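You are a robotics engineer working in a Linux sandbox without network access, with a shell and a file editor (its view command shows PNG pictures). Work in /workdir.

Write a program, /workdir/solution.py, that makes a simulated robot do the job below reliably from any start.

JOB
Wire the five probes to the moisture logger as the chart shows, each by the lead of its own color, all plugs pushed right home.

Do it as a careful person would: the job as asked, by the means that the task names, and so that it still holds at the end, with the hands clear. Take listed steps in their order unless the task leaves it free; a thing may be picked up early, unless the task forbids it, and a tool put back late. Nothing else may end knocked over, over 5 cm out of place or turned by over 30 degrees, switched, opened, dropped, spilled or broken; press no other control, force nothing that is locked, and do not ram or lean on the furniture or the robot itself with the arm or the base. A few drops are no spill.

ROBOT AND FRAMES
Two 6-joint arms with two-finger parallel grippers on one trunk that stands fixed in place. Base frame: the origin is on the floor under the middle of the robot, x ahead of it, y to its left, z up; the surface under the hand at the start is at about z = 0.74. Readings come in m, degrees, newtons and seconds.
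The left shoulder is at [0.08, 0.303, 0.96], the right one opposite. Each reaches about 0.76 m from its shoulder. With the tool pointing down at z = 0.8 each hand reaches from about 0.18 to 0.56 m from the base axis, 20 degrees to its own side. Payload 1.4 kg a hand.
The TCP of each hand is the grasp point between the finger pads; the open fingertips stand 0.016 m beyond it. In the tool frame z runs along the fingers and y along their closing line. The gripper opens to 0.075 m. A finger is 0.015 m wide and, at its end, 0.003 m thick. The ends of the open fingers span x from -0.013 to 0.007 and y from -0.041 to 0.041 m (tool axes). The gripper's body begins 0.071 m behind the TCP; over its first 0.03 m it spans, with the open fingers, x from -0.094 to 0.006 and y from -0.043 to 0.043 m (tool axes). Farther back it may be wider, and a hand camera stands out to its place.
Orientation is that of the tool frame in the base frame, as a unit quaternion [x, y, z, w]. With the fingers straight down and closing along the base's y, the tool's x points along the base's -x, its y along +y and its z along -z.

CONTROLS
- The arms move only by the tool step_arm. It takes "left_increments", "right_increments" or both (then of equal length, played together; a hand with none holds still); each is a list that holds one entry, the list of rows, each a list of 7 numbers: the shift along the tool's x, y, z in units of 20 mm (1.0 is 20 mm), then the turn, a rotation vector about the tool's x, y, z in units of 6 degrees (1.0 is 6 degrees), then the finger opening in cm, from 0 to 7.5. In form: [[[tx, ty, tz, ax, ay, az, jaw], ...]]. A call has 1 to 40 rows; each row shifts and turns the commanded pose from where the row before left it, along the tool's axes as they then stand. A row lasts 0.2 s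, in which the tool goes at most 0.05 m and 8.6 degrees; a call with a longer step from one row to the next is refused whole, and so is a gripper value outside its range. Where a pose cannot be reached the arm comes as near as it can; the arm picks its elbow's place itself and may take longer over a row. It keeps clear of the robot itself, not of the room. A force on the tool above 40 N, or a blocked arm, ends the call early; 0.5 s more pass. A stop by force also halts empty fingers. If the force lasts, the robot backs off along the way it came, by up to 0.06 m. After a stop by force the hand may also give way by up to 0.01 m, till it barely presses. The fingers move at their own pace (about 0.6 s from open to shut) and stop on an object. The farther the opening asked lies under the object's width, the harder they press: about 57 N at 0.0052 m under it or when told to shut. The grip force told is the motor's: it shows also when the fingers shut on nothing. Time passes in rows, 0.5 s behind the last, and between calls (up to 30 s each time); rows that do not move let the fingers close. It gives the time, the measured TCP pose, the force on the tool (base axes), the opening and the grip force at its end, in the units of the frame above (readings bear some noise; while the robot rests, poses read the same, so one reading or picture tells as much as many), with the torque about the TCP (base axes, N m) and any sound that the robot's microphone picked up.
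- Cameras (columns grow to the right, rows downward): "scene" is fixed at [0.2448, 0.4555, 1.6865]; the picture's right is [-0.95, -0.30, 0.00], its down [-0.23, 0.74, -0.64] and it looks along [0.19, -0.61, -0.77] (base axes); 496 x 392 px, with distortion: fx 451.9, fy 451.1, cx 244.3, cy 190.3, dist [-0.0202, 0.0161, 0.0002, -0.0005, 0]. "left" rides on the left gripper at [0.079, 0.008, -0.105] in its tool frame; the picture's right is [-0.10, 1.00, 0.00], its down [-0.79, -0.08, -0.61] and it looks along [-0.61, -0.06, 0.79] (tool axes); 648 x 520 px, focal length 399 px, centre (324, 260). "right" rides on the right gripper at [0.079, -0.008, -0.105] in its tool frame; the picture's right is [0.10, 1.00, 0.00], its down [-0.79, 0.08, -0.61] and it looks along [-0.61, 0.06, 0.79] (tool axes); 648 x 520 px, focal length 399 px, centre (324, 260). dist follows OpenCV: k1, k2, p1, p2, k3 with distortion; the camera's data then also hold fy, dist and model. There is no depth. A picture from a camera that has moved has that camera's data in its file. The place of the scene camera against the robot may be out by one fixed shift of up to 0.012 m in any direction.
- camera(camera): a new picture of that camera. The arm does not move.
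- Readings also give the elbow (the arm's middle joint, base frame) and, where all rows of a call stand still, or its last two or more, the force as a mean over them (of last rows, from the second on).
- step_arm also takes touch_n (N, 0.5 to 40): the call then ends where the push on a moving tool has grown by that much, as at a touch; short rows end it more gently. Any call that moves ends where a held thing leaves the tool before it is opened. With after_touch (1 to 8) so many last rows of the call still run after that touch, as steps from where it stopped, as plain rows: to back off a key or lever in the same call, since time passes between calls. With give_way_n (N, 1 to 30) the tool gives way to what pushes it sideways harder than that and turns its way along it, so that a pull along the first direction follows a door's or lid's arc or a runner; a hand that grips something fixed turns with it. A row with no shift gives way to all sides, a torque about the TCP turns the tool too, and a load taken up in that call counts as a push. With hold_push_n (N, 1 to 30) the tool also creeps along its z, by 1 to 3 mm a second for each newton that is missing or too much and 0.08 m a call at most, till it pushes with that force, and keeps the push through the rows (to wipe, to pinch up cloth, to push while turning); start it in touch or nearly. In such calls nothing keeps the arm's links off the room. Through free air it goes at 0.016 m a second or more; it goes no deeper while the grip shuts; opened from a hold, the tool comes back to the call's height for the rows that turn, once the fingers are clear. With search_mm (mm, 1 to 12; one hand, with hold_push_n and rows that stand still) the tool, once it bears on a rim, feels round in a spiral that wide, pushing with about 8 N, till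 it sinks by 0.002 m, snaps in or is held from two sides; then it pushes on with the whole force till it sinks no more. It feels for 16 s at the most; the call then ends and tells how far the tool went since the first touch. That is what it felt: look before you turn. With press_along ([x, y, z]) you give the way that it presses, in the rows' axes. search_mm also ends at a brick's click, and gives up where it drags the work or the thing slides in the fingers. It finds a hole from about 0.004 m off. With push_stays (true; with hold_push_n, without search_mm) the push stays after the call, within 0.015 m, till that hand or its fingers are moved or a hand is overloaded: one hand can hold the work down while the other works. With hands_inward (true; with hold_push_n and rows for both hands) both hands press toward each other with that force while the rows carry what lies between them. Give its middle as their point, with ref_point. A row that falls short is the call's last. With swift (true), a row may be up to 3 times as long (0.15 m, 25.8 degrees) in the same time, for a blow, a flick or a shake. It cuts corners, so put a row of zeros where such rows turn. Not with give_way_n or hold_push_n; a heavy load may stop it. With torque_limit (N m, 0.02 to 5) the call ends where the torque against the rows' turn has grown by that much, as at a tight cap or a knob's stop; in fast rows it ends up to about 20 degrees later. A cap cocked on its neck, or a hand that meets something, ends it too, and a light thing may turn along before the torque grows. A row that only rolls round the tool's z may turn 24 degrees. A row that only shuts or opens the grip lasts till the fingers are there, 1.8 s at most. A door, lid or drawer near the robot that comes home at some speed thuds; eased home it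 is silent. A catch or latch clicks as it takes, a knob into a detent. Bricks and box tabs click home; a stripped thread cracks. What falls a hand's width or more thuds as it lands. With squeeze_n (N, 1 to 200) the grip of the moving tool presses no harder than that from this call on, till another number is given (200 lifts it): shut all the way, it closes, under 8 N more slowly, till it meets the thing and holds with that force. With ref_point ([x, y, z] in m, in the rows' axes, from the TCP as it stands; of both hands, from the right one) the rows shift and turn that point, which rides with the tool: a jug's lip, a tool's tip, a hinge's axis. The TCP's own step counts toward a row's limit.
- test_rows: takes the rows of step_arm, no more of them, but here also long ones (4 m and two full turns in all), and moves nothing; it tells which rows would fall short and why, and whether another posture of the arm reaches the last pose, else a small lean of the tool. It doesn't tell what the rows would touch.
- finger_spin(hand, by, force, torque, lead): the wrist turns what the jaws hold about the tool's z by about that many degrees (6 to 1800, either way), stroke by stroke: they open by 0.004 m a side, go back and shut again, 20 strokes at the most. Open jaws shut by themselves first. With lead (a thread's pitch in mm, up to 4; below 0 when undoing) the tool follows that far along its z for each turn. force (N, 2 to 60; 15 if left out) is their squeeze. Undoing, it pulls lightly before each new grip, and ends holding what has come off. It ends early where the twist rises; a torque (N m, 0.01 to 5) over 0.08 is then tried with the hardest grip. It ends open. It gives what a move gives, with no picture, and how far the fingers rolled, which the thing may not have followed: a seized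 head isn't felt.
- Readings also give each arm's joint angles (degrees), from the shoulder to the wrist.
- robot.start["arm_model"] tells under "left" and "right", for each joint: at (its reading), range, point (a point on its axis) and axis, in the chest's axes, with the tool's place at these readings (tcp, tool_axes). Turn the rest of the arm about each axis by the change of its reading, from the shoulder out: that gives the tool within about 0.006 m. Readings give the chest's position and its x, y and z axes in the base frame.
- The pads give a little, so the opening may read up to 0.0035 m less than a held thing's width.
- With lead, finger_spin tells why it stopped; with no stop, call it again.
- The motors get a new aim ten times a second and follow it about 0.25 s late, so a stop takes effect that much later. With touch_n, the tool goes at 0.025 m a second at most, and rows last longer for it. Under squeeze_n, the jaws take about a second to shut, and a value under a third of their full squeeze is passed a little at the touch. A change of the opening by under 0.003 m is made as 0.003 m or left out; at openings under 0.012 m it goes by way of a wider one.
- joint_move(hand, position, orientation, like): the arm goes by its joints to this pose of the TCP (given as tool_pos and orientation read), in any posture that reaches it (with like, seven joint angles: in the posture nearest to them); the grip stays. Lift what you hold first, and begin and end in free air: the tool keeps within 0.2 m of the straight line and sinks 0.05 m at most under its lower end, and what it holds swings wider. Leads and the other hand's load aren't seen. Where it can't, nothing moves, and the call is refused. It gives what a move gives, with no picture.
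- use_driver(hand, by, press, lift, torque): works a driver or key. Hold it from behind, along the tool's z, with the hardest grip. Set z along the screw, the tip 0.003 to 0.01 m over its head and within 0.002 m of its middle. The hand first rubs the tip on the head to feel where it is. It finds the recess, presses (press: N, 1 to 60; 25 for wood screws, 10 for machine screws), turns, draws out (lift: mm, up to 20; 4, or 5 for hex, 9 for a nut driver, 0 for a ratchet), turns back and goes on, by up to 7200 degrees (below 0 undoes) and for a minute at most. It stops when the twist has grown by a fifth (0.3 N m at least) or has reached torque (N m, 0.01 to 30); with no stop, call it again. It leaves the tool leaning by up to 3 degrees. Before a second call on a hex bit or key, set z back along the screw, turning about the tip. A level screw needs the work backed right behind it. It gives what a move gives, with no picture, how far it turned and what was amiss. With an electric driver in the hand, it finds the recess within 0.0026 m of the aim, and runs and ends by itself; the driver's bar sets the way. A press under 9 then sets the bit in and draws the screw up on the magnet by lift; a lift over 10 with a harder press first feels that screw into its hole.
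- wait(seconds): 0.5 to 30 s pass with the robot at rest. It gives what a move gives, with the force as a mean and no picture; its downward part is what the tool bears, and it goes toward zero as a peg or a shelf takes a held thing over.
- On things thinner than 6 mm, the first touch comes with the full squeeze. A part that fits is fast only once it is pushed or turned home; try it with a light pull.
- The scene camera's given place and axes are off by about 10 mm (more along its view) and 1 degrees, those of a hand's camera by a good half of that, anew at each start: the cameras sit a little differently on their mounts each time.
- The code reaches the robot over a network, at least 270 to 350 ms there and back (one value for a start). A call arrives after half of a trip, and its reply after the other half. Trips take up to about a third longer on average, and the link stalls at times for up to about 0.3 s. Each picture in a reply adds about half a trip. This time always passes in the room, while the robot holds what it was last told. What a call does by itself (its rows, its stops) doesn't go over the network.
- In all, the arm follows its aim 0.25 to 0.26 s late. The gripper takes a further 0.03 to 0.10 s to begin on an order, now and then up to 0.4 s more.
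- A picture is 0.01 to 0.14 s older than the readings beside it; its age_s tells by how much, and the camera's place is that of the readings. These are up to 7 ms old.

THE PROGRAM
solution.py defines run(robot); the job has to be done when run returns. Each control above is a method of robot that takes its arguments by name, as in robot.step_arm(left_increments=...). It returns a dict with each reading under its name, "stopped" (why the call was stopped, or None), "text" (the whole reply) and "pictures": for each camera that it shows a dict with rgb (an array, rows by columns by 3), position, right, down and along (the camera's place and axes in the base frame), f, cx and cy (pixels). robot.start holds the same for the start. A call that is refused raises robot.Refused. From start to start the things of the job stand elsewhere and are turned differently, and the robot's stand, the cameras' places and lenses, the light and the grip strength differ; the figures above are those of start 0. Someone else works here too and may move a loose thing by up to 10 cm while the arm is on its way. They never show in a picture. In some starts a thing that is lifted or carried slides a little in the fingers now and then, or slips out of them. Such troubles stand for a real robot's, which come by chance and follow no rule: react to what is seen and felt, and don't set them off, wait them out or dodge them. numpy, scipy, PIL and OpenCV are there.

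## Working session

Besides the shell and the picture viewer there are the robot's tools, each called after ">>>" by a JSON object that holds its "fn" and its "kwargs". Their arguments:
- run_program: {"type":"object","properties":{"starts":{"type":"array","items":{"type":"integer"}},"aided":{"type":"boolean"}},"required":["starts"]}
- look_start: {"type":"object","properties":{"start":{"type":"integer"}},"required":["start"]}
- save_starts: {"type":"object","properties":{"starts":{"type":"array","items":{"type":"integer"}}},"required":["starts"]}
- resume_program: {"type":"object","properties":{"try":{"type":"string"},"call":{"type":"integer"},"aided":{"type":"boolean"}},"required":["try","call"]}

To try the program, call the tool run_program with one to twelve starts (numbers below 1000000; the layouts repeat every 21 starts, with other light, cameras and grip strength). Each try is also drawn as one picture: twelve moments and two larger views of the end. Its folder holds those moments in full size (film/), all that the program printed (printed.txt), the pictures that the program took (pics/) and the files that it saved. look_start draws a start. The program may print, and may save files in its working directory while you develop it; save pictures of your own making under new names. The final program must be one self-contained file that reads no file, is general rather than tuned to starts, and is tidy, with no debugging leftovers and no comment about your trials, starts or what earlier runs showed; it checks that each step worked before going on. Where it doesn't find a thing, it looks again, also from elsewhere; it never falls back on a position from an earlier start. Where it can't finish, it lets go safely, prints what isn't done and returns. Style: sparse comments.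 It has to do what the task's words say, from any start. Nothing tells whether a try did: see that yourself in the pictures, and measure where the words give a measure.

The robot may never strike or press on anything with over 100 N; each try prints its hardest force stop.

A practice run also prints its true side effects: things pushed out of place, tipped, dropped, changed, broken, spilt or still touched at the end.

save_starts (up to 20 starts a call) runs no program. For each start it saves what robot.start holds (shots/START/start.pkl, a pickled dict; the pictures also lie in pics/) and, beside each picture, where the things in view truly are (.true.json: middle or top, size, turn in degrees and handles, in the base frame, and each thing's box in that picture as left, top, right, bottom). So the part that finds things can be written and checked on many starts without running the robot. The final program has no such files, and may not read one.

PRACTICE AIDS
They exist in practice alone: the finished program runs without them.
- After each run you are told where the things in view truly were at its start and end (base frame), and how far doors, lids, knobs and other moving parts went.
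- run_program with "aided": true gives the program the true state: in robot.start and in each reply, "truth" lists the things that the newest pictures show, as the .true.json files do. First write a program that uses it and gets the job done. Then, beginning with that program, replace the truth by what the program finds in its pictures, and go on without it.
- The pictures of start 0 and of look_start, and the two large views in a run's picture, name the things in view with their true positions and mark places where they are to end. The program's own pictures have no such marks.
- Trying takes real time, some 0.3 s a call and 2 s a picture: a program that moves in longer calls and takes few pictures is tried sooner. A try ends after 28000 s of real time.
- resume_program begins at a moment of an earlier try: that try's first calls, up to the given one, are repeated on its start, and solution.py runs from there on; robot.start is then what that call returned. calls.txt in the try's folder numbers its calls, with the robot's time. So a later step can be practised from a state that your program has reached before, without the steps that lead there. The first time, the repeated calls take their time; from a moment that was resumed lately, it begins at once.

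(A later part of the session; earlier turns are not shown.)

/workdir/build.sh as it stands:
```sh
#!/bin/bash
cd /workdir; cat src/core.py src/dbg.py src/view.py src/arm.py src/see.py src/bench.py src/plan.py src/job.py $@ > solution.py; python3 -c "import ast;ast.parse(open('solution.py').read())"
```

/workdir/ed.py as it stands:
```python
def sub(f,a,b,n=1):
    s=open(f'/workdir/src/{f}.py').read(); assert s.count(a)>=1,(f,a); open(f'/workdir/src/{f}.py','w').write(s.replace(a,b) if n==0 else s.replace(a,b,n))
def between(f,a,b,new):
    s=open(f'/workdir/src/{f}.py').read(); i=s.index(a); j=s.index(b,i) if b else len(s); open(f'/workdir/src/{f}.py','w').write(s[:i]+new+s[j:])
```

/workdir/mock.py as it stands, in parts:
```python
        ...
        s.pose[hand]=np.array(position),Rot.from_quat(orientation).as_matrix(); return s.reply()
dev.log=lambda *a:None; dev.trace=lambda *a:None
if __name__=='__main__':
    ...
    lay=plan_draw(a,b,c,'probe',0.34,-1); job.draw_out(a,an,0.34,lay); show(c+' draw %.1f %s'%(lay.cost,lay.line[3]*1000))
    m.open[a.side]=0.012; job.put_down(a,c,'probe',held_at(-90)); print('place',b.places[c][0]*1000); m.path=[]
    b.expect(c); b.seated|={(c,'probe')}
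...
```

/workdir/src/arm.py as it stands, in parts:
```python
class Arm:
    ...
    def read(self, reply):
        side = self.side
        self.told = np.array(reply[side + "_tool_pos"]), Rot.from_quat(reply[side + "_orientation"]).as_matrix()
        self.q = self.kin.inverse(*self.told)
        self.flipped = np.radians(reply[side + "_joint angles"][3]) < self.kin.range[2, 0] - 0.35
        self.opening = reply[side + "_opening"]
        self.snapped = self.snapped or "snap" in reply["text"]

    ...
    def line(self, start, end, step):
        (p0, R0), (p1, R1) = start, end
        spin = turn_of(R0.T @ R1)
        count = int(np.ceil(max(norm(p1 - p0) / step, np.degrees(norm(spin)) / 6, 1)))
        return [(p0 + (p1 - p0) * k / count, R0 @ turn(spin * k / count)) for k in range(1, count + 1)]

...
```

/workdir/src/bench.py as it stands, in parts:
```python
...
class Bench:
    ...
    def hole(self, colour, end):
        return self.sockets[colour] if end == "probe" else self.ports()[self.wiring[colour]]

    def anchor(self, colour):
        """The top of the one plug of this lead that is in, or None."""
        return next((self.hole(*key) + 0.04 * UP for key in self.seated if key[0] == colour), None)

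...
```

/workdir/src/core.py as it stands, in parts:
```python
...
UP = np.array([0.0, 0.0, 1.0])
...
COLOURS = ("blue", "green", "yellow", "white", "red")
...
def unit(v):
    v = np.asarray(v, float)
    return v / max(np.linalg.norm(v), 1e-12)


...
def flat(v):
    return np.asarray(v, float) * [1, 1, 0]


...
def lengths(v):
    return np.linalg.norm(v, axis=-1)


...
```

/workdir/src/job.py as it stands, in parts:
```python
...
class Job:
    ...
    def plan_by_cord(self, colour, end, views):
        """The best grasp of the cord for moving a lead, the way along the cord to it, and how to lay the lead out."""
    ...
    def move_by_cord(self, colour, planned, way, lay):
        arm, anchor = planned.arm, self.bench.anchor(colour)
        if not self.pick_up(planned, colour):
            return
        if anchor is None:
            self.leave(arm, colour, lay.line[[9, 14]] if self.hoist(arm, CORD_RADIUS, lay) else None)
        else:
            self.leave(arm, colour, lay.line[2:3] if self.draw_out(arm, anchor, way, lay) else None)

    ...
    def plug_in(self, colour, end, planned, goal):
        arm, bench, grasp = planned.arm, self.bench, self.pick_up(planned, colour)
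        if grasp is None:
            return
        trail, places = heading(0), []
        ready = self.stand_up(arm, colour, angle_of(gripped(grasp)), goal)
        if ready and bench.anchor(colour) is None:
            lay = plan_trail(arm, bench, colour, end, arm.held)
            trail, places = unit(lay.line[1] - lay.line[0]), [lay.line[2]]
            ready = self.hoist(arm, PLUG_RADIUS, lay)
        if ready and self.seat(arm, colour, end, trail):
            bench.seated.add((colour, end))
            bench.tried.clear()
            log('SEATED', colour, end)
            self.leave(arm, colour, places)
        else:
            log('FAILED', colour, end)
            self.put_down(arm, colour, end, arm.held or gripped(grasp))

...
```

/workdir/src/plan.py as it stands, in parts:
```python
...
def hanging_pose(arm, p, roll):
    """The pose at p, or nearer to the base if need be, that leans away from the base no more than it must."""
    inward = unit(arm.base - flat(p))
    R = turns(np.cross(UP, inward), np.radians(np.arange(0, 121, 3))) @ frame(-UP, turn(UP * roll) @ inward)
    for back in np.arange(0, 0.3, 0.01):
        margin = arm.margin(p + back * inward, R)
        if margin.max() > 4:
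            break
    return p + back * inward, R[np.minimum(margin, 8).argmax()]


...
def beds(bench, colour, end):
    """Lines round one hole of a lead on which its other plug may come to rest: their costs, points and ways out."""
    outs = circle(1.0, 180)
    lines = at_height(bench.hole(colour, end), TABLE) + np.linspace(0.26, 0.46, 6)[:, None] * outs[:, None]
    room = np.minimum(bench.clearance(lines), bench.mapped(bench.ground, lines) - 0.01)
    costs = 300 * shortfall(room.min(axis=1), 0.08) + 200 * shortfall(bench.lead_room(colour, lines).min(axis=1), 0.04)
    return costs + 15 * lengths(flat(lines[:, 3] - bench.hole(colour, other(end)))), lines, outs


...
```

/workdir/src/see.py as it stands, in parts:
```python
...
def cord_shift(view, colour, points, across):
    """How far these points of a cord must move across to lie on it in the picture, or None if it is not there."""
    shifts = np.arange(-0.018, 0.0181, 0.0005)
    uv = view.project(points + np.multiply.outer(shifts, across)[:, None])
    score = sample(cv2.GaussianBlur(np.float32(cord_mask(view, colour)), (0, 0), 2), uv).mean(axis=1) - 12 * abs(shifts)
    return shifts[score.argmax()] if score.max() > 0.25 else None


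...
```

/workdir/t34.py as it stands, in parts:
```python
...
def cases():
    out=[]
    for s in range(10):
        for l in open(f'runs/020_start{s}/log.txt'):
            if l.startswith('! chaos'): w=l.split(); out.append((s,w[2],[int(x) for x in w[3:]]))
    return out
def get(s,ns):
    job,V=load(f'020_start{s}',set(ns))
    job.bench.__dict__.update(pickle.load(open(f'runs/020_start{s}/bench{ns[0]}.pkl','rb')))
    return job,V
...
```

View /workdir/v/a.png

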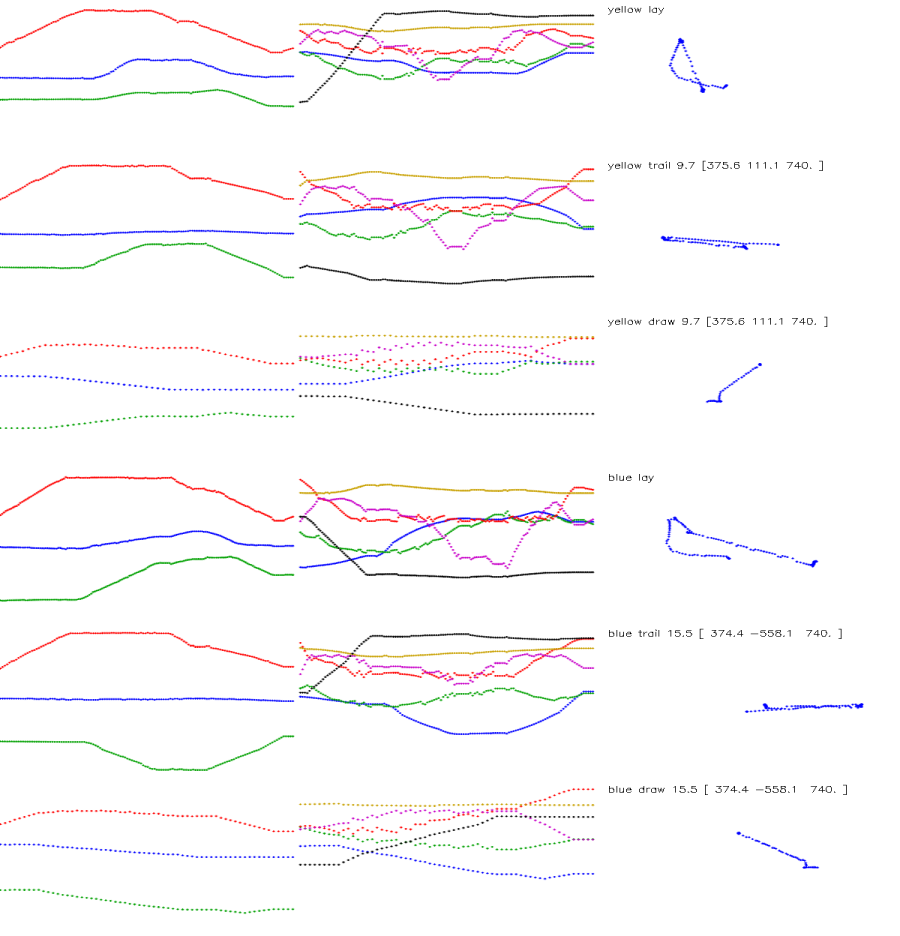

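```bash
cd /workdir && python3 - <<'E'
from ed import *
sub('plan','np.radians(np.arange(0, 121, 3))','np.radians(np.arange(121))')
sub('plan','R[np.minimum(margin, 8).argmax()]','R[np.minimum(margin, 12).argmax()]')
sub('plan','''    return costs + 15 * lengths(flat(lines[:, 3]''','''    costs += 50 * np.maximum(lines[:, 3, 0] - bench.logger[0] - 0.05, 0)
    return costs + 15 * lengths(flat(lines[:, 3]''')
E
sed -i "s/^dev.log=lambda \*a:None;/dev.log=lambda *a:print(*a) if a[0]=='put down' else None;/" mock.py; python3 mock.py 021_start0; python3 mock.py 019_start15
```

```text
yellow 8.7 0.0 0.5
put down 12.8 (array([369.3, -89. , 740. ]), array([-19.6, -98.1]))
yellow lay 132 rows 8 calls min margin 6.1
yellow trail 9.7 [375.6 111.1 740. ] 128 rows 5 calls min margin 4.8
yellow draw 9.7 [375.6 111.1 740. ] 53 rows 2 calls min margin 11.1
put down inf None
place [371.8 -46.2 740. ]
blue 2.2 0.0 0.3
put down 14.0 (array([ 369.6, -109. ,  740. ]), array([   1.2, -100. ]))
blue lay 161 rows 9 calls min margin 4.9
blue trail 15.5 [ 374.4 -558.1  740. ] 130 rows 4 calls min margin 4.5
blue draw 15.5 [ 374.4 -558.1  740. ] 59 rows 3 calls min margin 11.3
put down inf None
place [ 370.2 -398.8  740. ]
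green 12.0 1.8 0.3
put down 17.2 (array([ 369.6, -109. ,  740. ]), array([   1.2, -100. ]))
green lay 136 rows 8 calls min margin 4.9
green trail 3.8 [375.  156.5 740. ] 136 rows 6 calls min margin 3.2
green draw 3.8 [375.  156.5 740. ] 53 rows 2 calls min margin 11.0
put down inf None
place [372.1  -1.1 740. ]
red inf 4.0 0.1
put down 9.1 (array([ 373.8, -449. ,  740. ]), array([ -1.2, 100. ]))
red lay 130 rows 8 calls min margin 3.2
red trail 14.1 [389.9  20.1 740. ] 130 rows 5 calls min margin 11.0
red draw 14.1 [389.9  20.1 740. ] 52 rows 2 calls min margin 11.4
put down inf None
place [ 381.7 -139.8  740. ]
white inf 0.8 0.4
put down 15.5 (array([384.3, -88.8, 740. ]), array([   1.2, -100. ]))
white lay 126 rows 8 calls min margin 6.0
white trail 12.9 [376.1  65.7 740. ] 135 rows 5 calls min margin 10.9
white draw 12.9 [376.1  65.7 740. ] 52 rows 2 calls min margin 11.0
put down inf None
place [371.7 -91.3 740. ]
yellow inf 0.8 0.2
put down 20.0 (array([391.5, 138.5, 740. ]), array([-5.2, 99.9]))
yellow lay 177 rows 9 calls min margin 5.7
yellow trail 8.7 [372.3 -82.3 740. ] 156 rows 7 calls min margin 11.1
yellow draw 8.7 [372.3 -82.3 740. ] 55 rows 2 calls min margin 11.0
put down inf None
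place [369.4  76.5 740. ]
blue 4.0 0.0 0.5
put down 13.5 (array([377.6, 117.7, 740. ]), array([-5.2, 99.9]))
blue lay 143 rows 8 calls min margin 10.3
blue trail 15.9 [394.1   9.3 740. ] 135 rows 5 calls min margin 10.9
blue draw 15.9 [394.1   9.3 740. ] 56 rows 2 calls min margin 11.2
put down inf None
place [379.9 168.6 740. ]
green 8.7 1.2 0.5
put down 22.3 (array([361.6, 136.9, 740. ]), array([-5.2, 99.9]))
green lay 152 rows 9 calls min margin 3.7
green trail 9.9 [369.9 -37.  740. ] 145 rows 7 calls min margin 10.9
green draw 9.9 [369.9 -37.  740. ] 56 rows 2 calls min margin 11.4
put down inf None
place [367.4 123.1 740. ]
red 12.4 2.7 0.6
put down 12.4 (array([362.6, 117. , 740. ]), array([-5.2, 99.9]))
red lay 126 rows 8 calls min margin 7.5
red trail 14.0 [363.7 586.8 740. ] 125 rows 4 calls min margin 10.5
red draw 14.0 [363.7 586.8 740. ] 52 rows 2 calls min margin 10.9
put down inf None
place [365.3 427.3 740. ]
white inf 8.4 0.2
put down 14.5 (array([362.6, 117. , 740. ]), array([-5.2, 99.9]))
white lay 167 rows 9 calls min margin 3.0
white trail 3.2 [ 374.6 -127.6  740. ] 148 rows 6 calls min margin 7.5
white draw 3.2 [ 374.6 -127.6  740. ] 55 rows 2 calls min margin 11.0
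put down inf None
place [371.1  29.8 740. ]
```

```bash
cd /workdir && python3 - <<'E'
from ed import *
sub('plan','np.linspace(0.26, 0.46, 6)[:, None] * outs[:, None]','np.linspace(0.27, 0.42, 6)[:, None] * outs[:, None]')
sub('plan','''    costs += 50 * np.maximum(lines[:, 3, 0] - bench.logger[0] - 0.05, 0)
''','''    costs += 50 * np.maximum(lines[:, 3, 0] - bench.logger[0] - 0.05, 0)
    costs += sum(1.5 * (outs @ unit(flat(bench.hole(*key) - bench.hole(colour, end))) > 0.9) for key in bench.seated)
''')
sub('job','[lay.line[2]]','[lay.line[3]]')
sub('job','lay.line[2:3] if self.draw_out','lay.line[3:4] if self.draw_out')
E
sed -i "s/m.open\[a.side\]=0.012; job.put_down/m.open[a.side]=a.opening=0.012; job.put_down/" mock.py; python3 mock.py 021_start0 | grep -v " lay \| draw "; python3 mock.py 021_start5 | grep -v " lay \| draw "
cat > t37.py <<'E'
from t34 import *
exec(open('src/see.py').read())
import dev
dev.log=print
C=cases()
for k,(s,c,ns) in enumerate(C[::3]):
    job,V=get(s,ns); b=job.bench; b.cords={c:np.zeros((0,3)) for c in COLOURS}; b.places={c:[] for c in COLOURS}
    t=time.time(); g,w,lay=job.plan_by_cord(c,'probe',V); print(s,c,b.anchor(c) is not None,round(g.cost,1),w,round(time.time()-t,1))
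    if g.arm:
        cord=b.cords[c]-g.centre; print('   ',Rot.from_matrix(g.tilt).as_euler('ZXY',degrees=True),[cord_shift(v,c,g.centre+cord[lengths(cord-0.006*UP)<0.02],np.cross(UP,g.axis)) for v in V])
E
python3 t37.py 2>&1 | sed 's/np.float64//g' | cut -c1-200
```

```text
yellow 8.7 0.0 0.5
put down 12.8 (array([369.3, -89. , 740. ]), array([-19.6, -98.1]))
yellow trail 9.0 [375.6  91.1 740. ] 117 rows 4 calls min margin 11.0
put down 14.4 (array([ 374., -469.,  740.]), array([ -1.2, 100. ]))
place [ 374.3 -494.   740. ]
blue 2.2 0.0 0.4
put down 14.0 (array([ 369.6, -109. ,  740. ]), array([   1.2, -100. ]))
blue trail 7.7 [387.  181.7 740. ] 133 rows 5 calls min margin 8.0
put down 10.3 (array([383.6, -28.8, 740. ]), array([   1.2, -100. ]))
place [383.3  -3.8 740. ]
green 12.0 1.8 0.3
put down 17.2 (array([ 369.6, -109. ,  740. ]), array([   1.2, -100. ]))
green trail 4.9 [375.  136.5 740. ] 129 rows 4 calls min margin 8.3
put down 10.0 (array([353. ,  20.8, 740. ]), array([-96.3, -27.1]))
place [377.   27.6 740. ]
red inf 4.0 0.1
put down 9.1 (array([ 373.8, -449. ,  740. ]), array([ -1.2, 100. ]))
red trail 16.7 [ 401.8 -718.8  740. ] 138 rows 5 calls min margin 4.9
put down 5.9 (array([ 358.7, -439.1,  740. ]), array([-43.4,  90.1]))
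place [ 369.5 -461.7  740. ]
white inf 0.8 0.5
put down 15.5 (array([384.3, -88.8, 740. ]), array([   1.2, -100. ]))
white trail 12.7 [ 376.1 -674.3  740. ] 134 rows 5 calls min margin 10.9
put down 6.9 (array([ 358.7, -439.1,  740. ]), array([-43.4,  90.1]))
place [ 369.5 -461.7  740. ]
yellow 10.4 0.0 0.6
put down 11.5 (array([414.7, -46.3, 740. ]), array([  -3., -100.]))
yellow trail 18.0 [390.6 131.3 740. ] 115 rows 4 calls min margin 4.7
put down 10.7 (array([429.3, -56.7, 740. ]), array([  -3., -100.]))
place [430.1 -31.7 740. ]
blue 4.4 0.0 0.4
put down 18.0 (array([ 419.5, -386.6,  740. ]), array([  3., 100.]))
0 yellow True inf None 0.3
  by cord right [ 638.8 -371.4  742. ] 4.96 30.75 0.19
0 green False 5.0 0.18692111502850497 1.1
    [-20.   0. -24.] [(1.734723475976807e-17), (-0.0004999999999999831), (0.0015000000000000187), (0.0005000000000000178)]
  by cord left [412.9 107.8 781.2] 6.57 36.41 0.18
  by cord right [412.9 107.8 781.2] 8.17 40.57 0.18
1 white False 6.6 0.17818494602756302 0.8
    [-0.  0.  0.] [(-0.0004999999999999831), (-0.0009999999999999835), (1.734723475976807e-17), (-0.0009999999999999835)]
  by cord right [ 554.3 -386.5  779.5] 3.9 27.94 0.11
1 blue False 3.9 0.11332649685633057 1.1
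    [160.   0. -12.] [(0.0015000000000000187), (1.734723475976807e-17), (-0.001499999999999984), (1.734723475976807e-17)]
  by cord left [ 434.7 -189.2  802.6] 25.47 30.08 0.14
  by cord right [ 434.7 -189.2  802.6] 19.32 29.44 0.14
1 red False 19.3 0.13874380099976028 1.4
    [180.   0.   0.] [(-0.0004999999999999831), (-0.0004999999999999831), (1.734723475976807e-17), (-0.0009999999999999835)]
  by cord left [ 413.4 -249.7  801.5] 43.66 26.49 0.12
  by cord right [ 409.3 -277.   787.3] 26.83 31.43 0.07
2 red False 26.8 0.07212071602042248 1.4
    [-0.  8.  0.] [(0.0005000000000000178), (1.734723475976807e-17), (0.0005000000000000178), (-0.001499999999999984)]
2 yellow True inf None 0.2
  by cord right [ 441.4 -260.7  753.2] 14.22 31.46 0.14
3 green False 14.2 0.13667755745480722 2.4
    [180.   8. -12.] [(0.0005000000000000178), (1.734723475976807e-17), (-0.0009999999999999835), (0.0010000000000000182)]
  by cord left [ 479.6 -211.6  811.1] 25.56 18.55 0.01
  by cord right [ 594.  -236.6  754.1] 7.13 31.9 0.16
3 red False 7.1 0.1643451675418201 1.1
    [20.  0. 12.] [(-0.0009999999999999835), (0.0010000000000000182), (-0.0004999999999999831), (0.0025000000000000196)]
  by cord right [ 443.9 -301.5  742. ] 8.49 29.75 0.09
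4 red False 8.5 0.09291441808473758 1.9
    [ -0.   8. -12.] [(0.0005000000000000178), (0.0005000000000000178), (-0.0009999999999999835), (0.0015000000000000187)]
  by cord left [392.  -67.3 750.9] 1.69 17.49 0.14
  by cord right [392.  -67.3 750.9] 0.89 23.68 0.14
4 white False 1.7 0.1449551573396622 1.5
    [ -0.   0. -24.] [(-0.0004999999999999831), (1.734723475976807e-17), (0.0015000000000000187), (-0.0004999999999999831)]
  by cord right [ 592.2 -293.7  786.7] 2.69 32.5 0.08
5 blue False 2.7 0.08280044773936283 1.7
    [180.  -8. -12.] [(0.0005000000000000178), (-0.0009999999999999835), (1.734723475976807e-17), (1.734723475976807e-17)]
  by cord left [462.6 158.1 742. ] 1.49 35.07 0.13
  by cord right [462.6 158.1 742. ] 3.89 41.64 0.13
6 white False 1.5 0.1326726973749622 1.2
    [180.   0.   0.] [(1.734723475976807e-17), (-0.0004999999999999831), (1.734723475976807e-17), (0.0010000000000000182)]
  by cord left [403.3  96.4 742.1] 0.37 35.07 0.09
  by cord right [403.3  96.4 742.1] 1.37 39.24 0.09
6 white False 0.4 0.09135583728051237 1.1
    [-0.  0.  0.] [(1.734723475976807e-17), (-0.0004999999999999831), (0.0005000000000000178), (1.734723475976807e-17)]
  by cord right [ 639.6 -181.7  742. ] 10.05 30.68 0.32
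7 green False 10.0 0.318759014837209 1.5
    [180.   8. -24.] [(1.734723475976807e-17), (1.734723475976807e-17), (1.734723475976807e-17), (-0.0004999999999999831)]
  by cord left [628.5 -22.2 742. ] 11.69 18.43 0.22
  by cord right [628.9 -31.6 742. ] 6.16 32.17 0.21
7 red False 11.7 0.2191104696062088 1.7
    [ -0. -15. -44.] [(0.0005000000000000178), (1.734723475976807e-17), (-0.0009999999999999835), (-0.0019999999999999844)]
  by cord right [ 593.8 -235.9  772.1] 7.13 26.24 0.2
8 green False 7.1 0.19642012541421927 1.5
    [ -0.   0. -24.] [(-0.0019999999999999844), (-0.001499999999999984), (0.002000000000000019), (0.0010000000000000182)]
9 yellow True inf None 0.1
  by cord right [ 505.8 -471.4  777.4] 4.83 17.3 0.1
9 blue False 4.8 0.10472304159443473 1.8
    [180.   0. -12.] [(0.0025000000000000196), (-0.0019999999999999844), (-0.001499999999999984), (-0.0004999999999999831)]Traceback (most recent call last):
  File "/workdir/mock.py", line 41, in <module>
    a=job.nearest(b.hole(c,'port')); w=plan_pivot(a,b,c,90,22,b.ports()[0])[1]; p,R=pivot_path(*w,90,22,0,[1])[0]; a.travel(p+0.05*UP,R); m.path=[]
                                                                                    ~~~~~~~~~~^^^^^^^^^^^^^^^^
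TypeError: Value after * must be an iterable, not NoneType
```

```bash
cd /workdir && ./build.sh && echo "{'limit':1900}" > param
```

```text
(no output)
```

>>> {"fn": "run_program", "kwargs": {"starts": [5,9,10,11,12,13,14,15,16,17], "aided": true}}

```text
start 5: the program ran to its end; ended at 2613 s after 1092 calls; force stops 0; side effects: none; picture: runs/022_start5/film.png
truly, at the start (base frame, m): blue probe lead middle [0.448, -0.598, 0.743]; blue probe plug middle [0.386, -0.487, 0.746], turned 25.0 degrees; blue probe plug middle [0.431, -0.472, 0.746], turned 49.0 degrees; green probe lead middle [0.641, -0.21, 0.743]; green probe plug middle [0.653, -0.081, 0.746], turned 154.0 degrees; green probe plug middle [0.698, -0.099, 0.746], turned 152.0 degrees; yellow probe lead middle [0.436, 0.0, 0.743]; yellow probe plug middle [0.385, 0.117, 0.746], turned 45.0 degrees; yellow probe plug middle [0.431, 0.127, 0.746], turned 24.0 degrees; white probe lead middle [0.684, -0.037, 0.743]; white probe plug middle [0.722, 0.085, 0.746], turned 125.0 degrees; white probe plug middle [0.765, 0.062, 0.746], turned 138.0 degrees; red probe lead middle [0.66, -0.611, 0.743]; red probe plug middle [0.636, -0.486, 0.746], turned 39.0 degrees; red probe plug middle [0.684, -0.486, 0.746], turned 170.0 degrees; air probe stand middle [0.52, -0.485, 0.775], turned -92.0 degrees
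truly, at the end (base frame, m): blue probe lead middle [0.483, -0.047, 0.773]; blue probe plug middle [0.418, -0.063, 0.747], turned 16.0 degrees; blue probe plug middle [0.441, -0.138, 0.797], turned 60.0 degrees; green probe lead middle [0.445, -0.016, 0.832]; green probe plug middle [0.44, -0.182, 0.797], turned -94.0 degrees; green probe plug middle [0.488, 0.104, 0.822], turned -73.0 degrees; yellow probe lead middle [0.545, -0.306, 0.808]; yellow probe plug middle [0.439, -0.228, 0.797], turned 45.0 degrees; yellow probe plug middle [0.567, -0.371, 0.822], turned -87.0 degrees; white probe lead middle [0.687, -0.034, 0.743]; white probe plug middle [0.74, 0.083, 0.746], turned -9.0 degrees; white probe plug middle [0.765, 0.062, 0.747], turned 136.0 degrees; red probe lead middle [0.471, -0.384, 0.782]; red probe plug middle [0.427, -0.413, 0.749], turned 57.0 degrees; red probe plug middle [0.436, -0.318, 0.797], turned 91.0 degrees; long walnut block middle [0.474, 0.645, 0.749], turned -89.0 degrees
open: [('blue', 'probe'), ('white', 'port'), ('white', 'probe'), ('red', 'probe')]

start 9: the program ran to its end; ended at 1964 s after 971 calls; force stops 0; side effects: none; picture: runs/022_start9/film.png
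truly, at the start (base frame, m): blue probe lead middle [0.323, -0.563, 0.743]; blue probe plug middle [0.339, -0.436, 0.746], turned -13.0 degrees; blue probe plug middle [0.385, -0.451, 0.746], turned 1.0 degrees; green probe lead middle [0.634, -0.32, 0.743]; green probe plug middle [0.603, -0.196, 0.746], turned 166.0 degrees; green probe plug middle [0.651, -0.193, 0.746], turned 175.0 degrees; yellow probe lead middle [0.362, -0.051, 0.743]; yellow probe plug middle [0.322, 0.047, 0.746], turned 124.0 degrees; yellow probe plug middle [0.369, 0.057, 0.746], turned 19.0 degrees; white probe lead middle [0.718, -0.052, 0.743]; white probe plug middle [0.715, 0.075, 0.746], turned 151.0 degrees; white probe plug middle [0.762, 0.068, 0.746], turned 160.0 degrees; red probe lead middle [0.599, -0.558, 0.743]; red probe plug middle [0.582, -0.431, 0.746], turned 34.0 degrees; red probe plug middle [0.63, -0.434, 0.746], turned 166.0 degrees; moisture logger middle [0.378, -0.23, 0.762], turned -88.0 degrees
truly, at the end (base frame, m): blue probe lead middle [0.474, -0.084, 0.822]; blue probe plug middle [0.378, -0.138, 0.797], turned 50.0 degrees; blue probe plug middle [0.51, -0.072, 0.822], turned 145.0 degrees; green probe lead middle [0.467, -0.041, 0.847]; green probe plug middle [0.381, -0.183, 0.797], turned 64.0 degrees; green probe plug middle [0.511, 0.072, 0.822], turned 70.0 degrees; yellow probe lead middle [0.482, -0.289, 0.82]; yellow probe plug middle [0.383, -0.228, 0.797], turned 56.0 degrees; yellow probe plug middle [0.499, -0.375, 0.822], turned 142.0 degrees; white probe lead middle [0.719, -0.052, 0.743]; white probe plug middle [0.715, 0.075, 0.747], turned 106.0 degrees; white probe plug middle [0.762, 0.068, 0.746], turned 152.0 degrees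; red probe lead middle [0.506, -0.296, 0.822]; red probe plug middle [0.387, -0.317, 0.797], turned -61.0 degrees; red probe plug middle [0.499, -0.243, 0.824], turned -40.0 degrees; long walnut block middle [0.352, 0.645, 0.749], turned -91.0 degrees
open: [('white', 'port'), ('white', 'probe')]

start 10: the program ran to its end; ended at 2979 s after 1290 calls; force stops 1, the hardest at 40 N; side effects: none; picture: runs/022_start10/film.png
truly, at the start (base frame, m): blue probe lead middle [0.389, -0.601, 0.743]; blue probe plug middle [0.355, -0.481, 0.746], turned 15.0 degrees; blue probe plug middle [0.402, -0.471, 0.746], turned 22.0 degrees; green probe lead middle [0.581, -0.262, 0.743]; green probe plug middle [0.605, -0.133, 0.746], turned 140.0 degrees; green probe plug middle [0.646, -0.159, 0.746], turned 142.0 degrees; yellow probe lead middle [0.356, 0.003, 0.743]; yellow probe plug middle [0.369, 0.13, 0.746], turned 16.0 degrees; yellow probe plug middle [0.415, 0.117, 0.746], turned -5.0 degrees; white probe lead middle [0.635, 0.076, 0.743]; white probe plug middle [0.609, 0.201, 0.746], turned -168.0 degrees; red probe lead middle [0.676, -0.563, 0.743]; red probe plug middle [0.651, -0.438, 0.746], turned 39.0 degrees; red probe plug middle [0.699, -0.437, 0.746], turned 170.0 degrees; moisture logger middle [0.38, -0.26, 0.762], turned -87.0 degrees; door slab core middle [0.512, -0.415, 0.775], turned -89.0 degrees
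truly, at the end (base frame, m): blue probe lead middle [0.492, -0.137, 0.839]; blue probe plug middle [0.38, -0.17, 0.797], turned 55.0 degrees; green probe lead middle [0.418, -0.129, 0.807]; green probe plug middle [0.382, -0.215, 0.797], turned 73.0 degrees; green probe plug middle [0.387, -0.056, 0.824], turned -134.0 degrees; yellow probe lead middle [0.502, -0.334, 0.818]; yellow probe plug middle [0.385, -0.26, 0.797], turned -129.0 degrees; yellow probe plug middle [0.512, -0.415, 0.822], turned -131.0 degrees; white probe lead middle [0.409, 0.158, 0.744]; white probe plug middle [0.584, 0.157, 0.748], turned 144.0 degrees; white probe plug middle [0.355, 0.003, 0.747], turned -10.0 degrees; red probe lead middle [0.505, -0.321, 0.816]; red probe plug middle [0.39, -0.35, 0.797], turned -65.0 degrees; red probe plug middle [0.509, -0.26, 0.822], turned -116.0 degrees; long walnut block middle [0.352, 0.595, 0.749], turned -91.0 degrees; long walnut block middle [0.424, 0.595, 0.749], turned -89.0 degrees
open: [('green', 'probe'), ('white', 'port'), ('white', 'probe')]

start 11: the program ran to its end; ended at 2111 s after 951 calls; force stops 0; side effects: none; picture: runs/022_start11/film.png
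truly, at the start (base frame, m): blue probe lead middle [0.346, -0.53, 0.743]; blue probe plug middle [0.328, -0.404, 0.746], turned 4.0 degrees; blue probe plug middle [0.376, -0.406, 0.746], turned 28.0 degrees; green probe lead middle [0.714, -0.359, 0.743]; green probe plug middle [0.661, -0.243, 0.746], turned 176.0 degrees; green probe plug middle [0.707, -0.231, 0.746], turned -175.0 degrees; yellow probe lead middle [0.434, 0.064, 0.743]; yellow probe plug middle [0.401, 0.176, 0.746], turned 161.0 degrees; yellow probe plug middle [0.445, 0.195, 0.746], turned 28.0 degrees; white probe lead middle [0.707, -0.019, 0.743]; white probe plug middle [0.649, 0.095, 0.746], turned 176.0 degrees; red probe lead middle [0.649, -0.569, 0.743]; red probe plug middle [0.641, -0.442, 0.746], turned 30.0 degrees; red probe plug middle [0.689, -0.448, 0.746], turned 161.0 degrees; moisture logger middle [0.375, -0.22, 0.762], turned -90.0 degrees; door slab core middle [0.52, -0.371, 0.775], turned -91.0 degrees
truly, at the end (base frame, m): blue probe lead middle [0.488, -0.093, 0.82]; blue probe plug middle [0.506, -0.099, 0.822], turned 72.0 degrees; blue probe plug middle [0.379, -0.13, 0.797], turned 64.0 degrees; green probe lead middle [0.467, -0.037, 0.823]; green probe plug middle [0.379, -0.175, 0.797], turned 47.0 degrees; yellow probe lead middle [0.495, -0.303, 0.834]; yellow probe plug middle [0.38, -0.22, 0.797], turned -130.0 degrees; yellow probe plug middle [0.52, -0.371, 0.822], turned 163.0 degrees; white probe lead middle [0.705, -0.02, 0.743]; white probe plug middle [0.645, 0.094, 0.746], turned 44.0 degrees; white probe plug middle [0.695, 0.108, 0.746], turned -177.0 degrees; red probe lead middle [0.506, -0.305, 0.835]; red probe plug middle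 [0.38, -0.31, 0.797], turned -68.0 degrees; red probe plug middle [0.518, -0.231, 0.822], turned -109.0 degrees; long walnut block middle [0.352, 0.645, 0.749], turned -91.0 degrees; long walnut block middle [0.424, 0.645, 0.749], turned -89.0 degrees
open: [('white', 'port'), ('white', 'probe')]

start 12: the program ran to its end; ended at 2929 s after 1123 calls; force stops 2, the hardest at 40 N; side effects: none; picture: runs/022_start12/film.png
truly, at the start (base frame, m): blue probe lead middle [0.492, -0.546, 0.743]; blue probe plug middle [0.424, -0.442, 0.746], turned 32.0 degrees; blue probe plug middle [0.466, -0.419, 0.746], turned 39.0 degrees; green probe lead middle [0.667, -0.313, 0.743]; green probe plug middle [0.665, -0.198, 0.746], turned 139.0 degrees; green probe plug middle [0.709, -0.219, 0.746], turned 143.0 degrees; yellow probe lead middle [0.474, 0.094, 0.743]; yellow probe plug middle [0.418, 0.196, 0.746], turned 176.0 degrees; yellow probe plug middle [0.457, 0.224, 0.746], turned 42.0 degrees; white probe lead middle [0.621, 0.127, 0.743]; white probe plug middle [0.619, 0.258, 0.746], turned 140.0 degrees; white probe plug middle [0.66, 0.232, 0.746], turned 135.0 degrees; red probe lead middle [0.642, -0.518, 0.743]; red probe plug middle [0.662, -0.39, 0.746], turned 146.0 degrees; red probe plug middle [0.706, -0.41, 0.746], turned 150.0 degrees; moisture logger middle [0.437, -0.208, 0.762], turned -89.0 degrees
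truly, at the end (base frame, m): blue probe lead middle [0.355, -0.178, 0.771]; blue probe plug middle [0.321, -0.323, 0.797], turned 122.0 degrees; blue probe plug middle [0.377, 0.029, 0.747], turned 172.0 degrees; green probe lead middle [0.428, -0.244, 0.891]; green probe plug middle [0.359, -0.348, 0.797], turned 57.0 degrees; green probe plug middle [0.451, -0.256, 0.837], turned -160.0 degrees; yellow probe lead middle [0.49, -0.334, 0.797]; yellow probe plug middle [0.563, -0.365, 0.822], turned 19.0 degrees; yellow probe plug middle [0.395, -0.373, 0.797], turned 106.0 degrees; white probe lead middle [0.628, 0.127, 0.743]; white probe plug middle [0.621, 0.26, 0.747], turned 148.0 degrees; white probe plug middle [0.66, 0.232, 0.747], turned 143.0 degrees; red probe lead middle [0.671, -0.515, 0.746]; red probe plug middle [0.743, -0.536, 0.747], turned 60.0 degrees; red probe plug middle [0.732, -0.46, 0.747], turned -127.0 degrees; long walnut block middle [0.402, 0.645, 0.749], turned -91.0 degrees
open: [('blue', 'probe'), ('green', 'probe'), ('white', 'port'), ('white', 'probe'), ('red', 'port'), ('red', 'probe')]

start 13: the program ran to its end; ended at 2079 s after 958 calls; force stops 0; side effects: none; picture: runs/022_start13/film.png
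truly, at the start (base frame, m): blue probe lead middle [0.315, -0.573, 0.743]; blue probe plug middle [0.321, -0.445, 0.746], turned -11.0 degrees; blue probe plug middle [0.368, -0.457, 0.746], turned -7.0 degrees; green probe lead middle [0.62, -0.258, 0.743]; green probe plug middle [0.596, -0.132, 0.746], turned 164.0 degrees; green probe plug middle [0.644, -0.132, 0.746], turned 171.0 degrees; yellow probe lead middle [0.458, 0.079, 0.743]; yellow probe plug middle [0.43, 0.182, 0.746], turned 173.0 degrees; yellow probe plug middle [0.47, 0.208, 0.746], turned 38.0 degrees; white probe lead middle [0.64, 0.067, 0.743]; white probe plug middle [0.647, 0.195, 0.746], turned 146.0 degrees; white probe plug middle [0.694, 0.183, 0.746], turned 156.0 degrees; red probe lead middle [0.536, -0.595, 0.743]; red probe plug middle [0.564, -0.471, 0.746], turned 15.0 degrees; red probe plug middle [0.608, -0.49, 0.746], turned 146.0 degrees; moisture logger middle [0.375, -0.22, 0.762], turned -90.0 degrees
truly, at the end (base frame, m): blue probe lead middle [0.486, -0.08, 0.817]; blue probe plug middle [0.503, -0.089, 0.822], turned 177.0 degrees; blue probe plug middle [0.38, -0.13, 0.797], turned 68.0 degrees; green probe lead middle [0.47, -0.045, 0.821]; green probe plug middle [0.38, -0.175, 0.797], turned 66.0 degrees; green probe plug middle [0.525, 0.038, 0.822], turned -134.0 degrees; yellow probe lead middle [0.466, -0.319, 0.837]; yellow probe plug middle [0.38, -0.22, 0.797], turned -149.0 degrees; yellow probe plug middle [0.513, -0.372, 0.822], turned -111.0 degrees; white probe lead middle [0.46, -0.402, 0.838]; white probe plug middle [0.38, -0.265, 0.797], turned 100.0 degrees; white probe plug middle [0.471, -0.523, 0.822], turned -94.0 degrees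; red probe lead middle [0.496, -0.307, 0.855]; red probe plug middle [0.38, -0.31, 0.797], turned -53.0 degrees; red probe plug middle [0.504, -0.224, 0.822], turned -130.0 degrees; long walnut block middle [0.352, 0.645, 0.749], turned -91.0 degrees
open: []

start 14: the program ran to its end; ended at 2987 s after 1357 calls; force stops 0; side effects: none; picture: runs/022_start14/film.png
truly, at the start (base frame, m): blue probe lead middle [0.393, -0.576, 0.743]; blue probe plug middle [0.379, -0.449, 0.746], turned 2.0 degrees; blue probe plug middle [0.427, -0.453, 0.746], turned 26.0 degrees; green probe lead middle [0.627, -0.271, 0.743]; green probe plug middle [0.657, -0.146, 0.746], turned 155.0 degrees; green probe plug middle [0.7, -0.166, 0.746], turned 145.0 degrees; yellow probe lead middle [0.416, -0.001, 0.743]; yellow probe plug middle [0.401, 0.126, 0.746], turned 28.0 degrees; yellow probe plug middle [0.449, 0.122, 0.746], turned 7.0 degrees; white probe lead middle [0.613, 0.112, 0.743]; white probe plug middle [0.589, 0.241, 0.746], turned 161.0 degrees; white probe plug middle [0.636, 0.232, 0.746], turned 161.0 degrees; red probe lead middle [0.624, -0.608, 0.743]; red probe plug middle [0.642, -0.481, 0.746], turned 20.0 degrees; red probe plug middle [0.687, -0.497, 0.746], turned 151.0 degrees; moisture logger middle [0.425, -0.22, 0.762], turned -90.0 degrees
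truly, at the end (base frame, m): blue probe lead middle [0.495, -0.182, 0.808]; blue probe plug middle [0.547, -0.087, 0.822], turned -59.0 degrees; blue probe plug middle [0.434, -0.318, 0.797], turned -4.0 degrees; green probe lead middle [0.629, -0.269, 0.743]; green probe plug middle [0.658, -0.145, 0.747], turned -9.0 degrees; green probe plug middle [0.697, -0.162, 0.747], turned 143.0 degrees; yellow probe lead middle [0.455, -0.586, 0.762]; yellow probe plug middle [0.569, -0.713, 0.747], turned 176.0 degrees; yellow probe plug middle [0.429, -0.586, 0.747], turned -106.0 degrees; white probe lead middle [0.52, -0.498, 0.822]; white probe plug middle [0.41, -0.451, 0.797], turned -102.0 degrees; white probe plug middle [0.549, -0.528, 0.822], turned -158.0 degrees; red probe lead middle [0.493, -0.354, 0.834]; red probe plug middle [0.402, -0.495, 0.797], turned -129.0 degrees; red probe plug middle [0.564, -0.224, 0.822], turned 162.0 degrees; long walnut block middle [0.402, 0.645, 0.749], turned -91.0 degrees
open: [('green', 'port'), ('green', 'probe'), ('yellow', 'probe')]

start 15: the program ran to its end; ended at 1803 s after 813 calls; force stops 0; side effects: none; picture: runs/022_start15/film.png
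truly, at the start (base frame, m): blue probe lead middle [0.289, -0.043, 0.736]; blue probe plug middle [0.328, 0.078, 0.746], turned -30.0 degrees; blue probe plug middle [0.369, 0.054, 0.746], turned -31.0 degrees; green probe lead middle [0.636, 0.259, 0.743]; green probe plug middle [0.598, 0.381, 0.746], turned 169.0 degrees; green probe plug middle [0.646, 0.386, 0.746], turned 178.0 degrees; yellow probe lead middle [0.322, 0.586, 0.743]; yellow probe plug middle [0.328, 0.713, 0.746], turned -2.0 degrees; yellow probe plug middle [0.374, 0.702, 0.746], turned -3.0 degrees; white probe lead middle [0.651, 0.529, 0.743]; white probe plug middle [0.588, 0.641, 0.746], turned 178.0 degrees; white probe plug middle [0.634, 0.656, 0.746], turned -172.0 degrees; red probe lead middle [0.637, -0.037, 0.743]; red probe plug middle [0.601, 0.085, 0.746], turned 44.0 degrees; red probe plug middle [0.649, 0.09, 0.746], turned 175.0 degrees; air probe stand middle [0.52, -0.005, 0.775], turned -97.0 degrees
truly, at the end (base frame, m): blue probe lead middle [0.475, 0.45, 0.818]; blue probe plug middle [0.386, 0.386, 0.797], turned 62.0 degrees; blue probe plug middle [0.509, 0.441, 0.822], turned -133.0 degrees; green probe lead middle [0.474, 0.483, 0.835]; green probe plug middle [0.388, 0.341, 0.797], turned 69.0 degrees; green probe plug middle [0.499, 0.608, 0.822], turned -71.0 degrees; yellow probe lead middle [0.491, 0.217, 0.81]; yellow probe plug middle [0.39, 0.296, 0.797], turned 171.0 degrees; yellow probe plug middle [0.504, 0.146, 0.822], turned -120.0 degrees; white probe lead middle [0.471, 0.114, 0.829]; white probe plug middle [0.526, 0.005, 0.822], turned 117.0 degrees; white probe plug middle [0.392, 0.251, 0.797], turned 56.0 degrees; red probe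 lead middle [0.512, 0.232, 0.822]; red probe plug middle [0.394, 0.206, 0.797], turned -69.0 degrees; red probe plug middle [0.511, 0.292, 0.822], turned -103.0 degrees; oak test block middle [0.499, 0.607, 0.775], turned -83.0 degrees
open: []

start 16: the program crashed; ended at 4501 s after 1900 calls; force stops 3, the hardest at 40 N; side effects: ml white lead b is still touched; ml white lead is still touched; picture: runs/022_start16/film.png
truly, at the start (base frame, m): blue probe lead middle [0.397, -0.576, 0.743]; blue probe plug middle [0.357, -0.466, 0.746], turned 32.0 degrees; blue probe plug middle [0.4, -0.444, 0.746], turned 36.0 degrees; green probe lead middle [0.61, -0.34, 0.743]; green probe plug middle [0.587, -0.214, 0.746], turned 152.0 degrees; green probe plug middle [0.635, -0.215, 0.746], turned 169.0 degrees; yellow probe lead middle [0.383, -0.029, 0.743]; yellow probe plug middle [0.32, 0.058, 0.746], turned 17.0 degrees; yellow probe plug middle [0.367, 0.051, 0.747], turned -143.0 degrees; white probe lead middle [0.579, 0.152, 0.743]; white probe plug middle [0.488, 0.246, 0.746], turned -179.0 degrees; white probe plug middle [0.535, 0.255, 0.746], turned 178.0 degrees; red probe lead middle [0.613, -0.514, 0.743]; red probe plug middle [0.614, -0.387, 0.747], turned -120.0 degrees; red probe plug middle [0.661, -0.396, 0.746], turned 154.0 degrees; moisture logger middle [0.379, -0.223, 0.762], turned -94.0 degrees
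truly, at the end (base frame, m): blue probe lead middle [0.45, -0.111, 0.803]; blue probe plug middle [0.371, -0.069, 0.797], turned 59.0 degrees; blue probe plug middle [0.519, -0.094, 0.822], turned 144.0 degrees; green probe lead middle [0.419, -0.1, 0.787]; green probe plug middle [0.409, -0.131, 0.796], turned 133.0 degrees; green probe plug middle [0.373, -0.114, 0.797], turned 56.0 degrees; yellow probe lead middle [0.456, -0.281, 0.843]; yellow probe plug middle [0.515, -0.381, 0.822], turned -124.0 degrees; yellow probe plug middle [0.375, -0.159, 0.797], turned 38.0 degrees; white probe lead middle [0.437, -0.385, 0.841]; white probe plug middle [0.376, -0.205, 0.797], turned -95.0 degrees; white probe plug middle [0.456, -0.521, 0.827], turned -75.0 degrees; red probe lead middle [0.428, -0.56, 0.746]; red probe plug middle [0.395, -0.411, 0.75], turned -81.0 degrees; red probe plug middle [0.563, -0.684, 0.747], turned 60.0 degrees; air probe stand middle [0.463, -0.537, 0.775], turned -97.0 degrees
Traceback (most recent call last):
  File "solution.py", line 1964, in run
    job.wire(colour)
    ~~~~~~~~^^^^^^^^
  File "solution.py", line 1955, in wire
    moves = 0 if self.advance(colour, self.open_ends(colour)[0], 14 + 5 * moves) else moves + 1
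                 ~~~~~~~~~~~~^^^^^^^^^^^^^^^^^^^^^^^^^^^^^^^^^^^^^^^^^^^^^^^^^^^
  File "solution.py", line 1932, in advance
    self.plug_in(colour, end, grasp, goal)
    ~~~~~~~~~~~~^^^^^^^^^^^^^^^^^^^^^^^^^^
  File "solution.py", line 1916, in plug_in
    if ready and self.seat(arm, colour, end, trail):
                 ~~~~~~~~~^^^^^^^^^^^^^^^^^^^^^^^^^
  File "solution.py", line 1896, in seat
    if self.insert(arm, colour, end, trail):
       ~~~~~~~~~~~^^^^^^^^^^^^^^^^^^^^^^^^^
  File "solution.py", line 1857, in insert
    arm.touch_down(level or hole[2], bool(level))
    ~~~~~~~~~~~~~~^^^^^^^^^^^^^^^^^^^^^^^^^^^^^^^
  File "solution.py", line 515, in touch_down
    self.rise(z - 0.003 - self.tip()[2])
    ~~~~~~~~~^^^^^^^^^^^^^^^^^^^^^^^^^^^
  File "solution.py", line 510, in rise
    self.inch(np.eye(6)[1] * height / self.jacobian()[2, 1])
    ~~~~~~~~~^^^^^^^^^^^^^^^^^^^^^^^^^^^^^^^^^^^^^^^^^^^^^^^
  File "solution.py", line 495, in inch
    return self.play([self.q + aim - step * rest for rest in np.linspace(0, 1, rows)[::-1]])
           ~~~~~~~~~^^^^^^^^^^^^^^^^^^^^^^^^^^^^^^^^^^^^^^^^^^^^^^^^^^^^^^^^^^^^^^^^^^^^^^^^
  File "solution.py", line 423, in play
    reply = self.robot.step_arm(**{self.side + "_increments": [rows]}, **options)
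  File "solution.py", line 178, in f
    if _N[0]>PARAM.get('limit',1500): raise SystemError('limit')
                                      ^^^^^^^^^^^^^^^^^^^^^^^^^^
SystemError: limit

start 17: the program ran to its end; ended at 1998 s after 919 calls; force stops 0; side effects: ml yellow tipped; ml white lead is still touched; picture: runs/022_start17/film.png
truly, at the start (base frame, m): blue probe lead middle [0.382, -0.005, 0.743]; blue probe plug middle [0.33, 0.112, 0.746], turned 20.0 degrees; blue probe plug middle [0.377, 0.123, 0.746], turned 44.0 degrees; green probe lead middle [0.602, 0.272, 0.743]; green probe plug middle [0.61, 0.4, 0.746], turned 148.0 degrees; green probe plug middle [0.656, 0.388, 0.746], turned 157.0 degrees; yellow probe lead middle [0.328, 0.528, 0.743]; yellow probe plug middle [0.328, 0.656, 0.746], turned 18.0 degrees; yellow probe plug middle [0.375, 0.647, 0.746], turned 1.0 degrees; white probe lead middle [0.556, 0.631, 0.743]; white probe plug middle [0.523, 0.758, 0.746], turned 164.0 degrees; white probe plug middle [0.57, 0.749, 0.746], turned 161.0 degrees; red probe lead middle [0.59, -0.087, 0.743]; red probe plug middle [0.595, 0.041, 0.746], turned 26.0 degrees; red probe plug middle [0.642, 0.03, 0.746], turned 157.0 degrees; moisture logger middle [0.379, 0.293, 0.762], turned -87.0 degrees
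truly, at the end (base frame, m): blue probe lead middle [0.407, 0.529, 0.824]; blue probe plug middle [0.494, 0.417, 0.822], turned 150.0 degrees; blue probe plug middle [0.276, 0.583, 0.796], turned 14.0 degrees; green probe lead middle [0.395, 0.577, 0.821]; green probe plug middle [0.242, 0.556, 0.783], turned 15.0 degrees; green probe plug middle [0.485, 0.62, 0.822], turned -27.0 degrees; yellow probe lead middle [0.252, 0.439, 0.861]; yellow probe plug middle [0.318, 0.262, 0.789], turned -158.0 degrees; yellow probe plug middle [0.21, 0.528, 0.771], turned -24.0 degrees; white probe lead middle [0.217, 0.565, 0.9]; white probe plug middle [0.175, 0.502, 0.757], turned 176.0 degrees; white probe plug middle [0.217, 0.523, 0.952], turned -92.0 degrees; red probe lead middle [0.27, 0.452, 0.825]; red probe plug middle [0.419, 0.342, 0.822], turned 122.0 degrees; red probe plug middle [0.142, 0.476, 0.745], turned 71.0 degrees; air probe stand middle [0.23, 0.506, 0.909], turned -104.0 degrees
open: []
```

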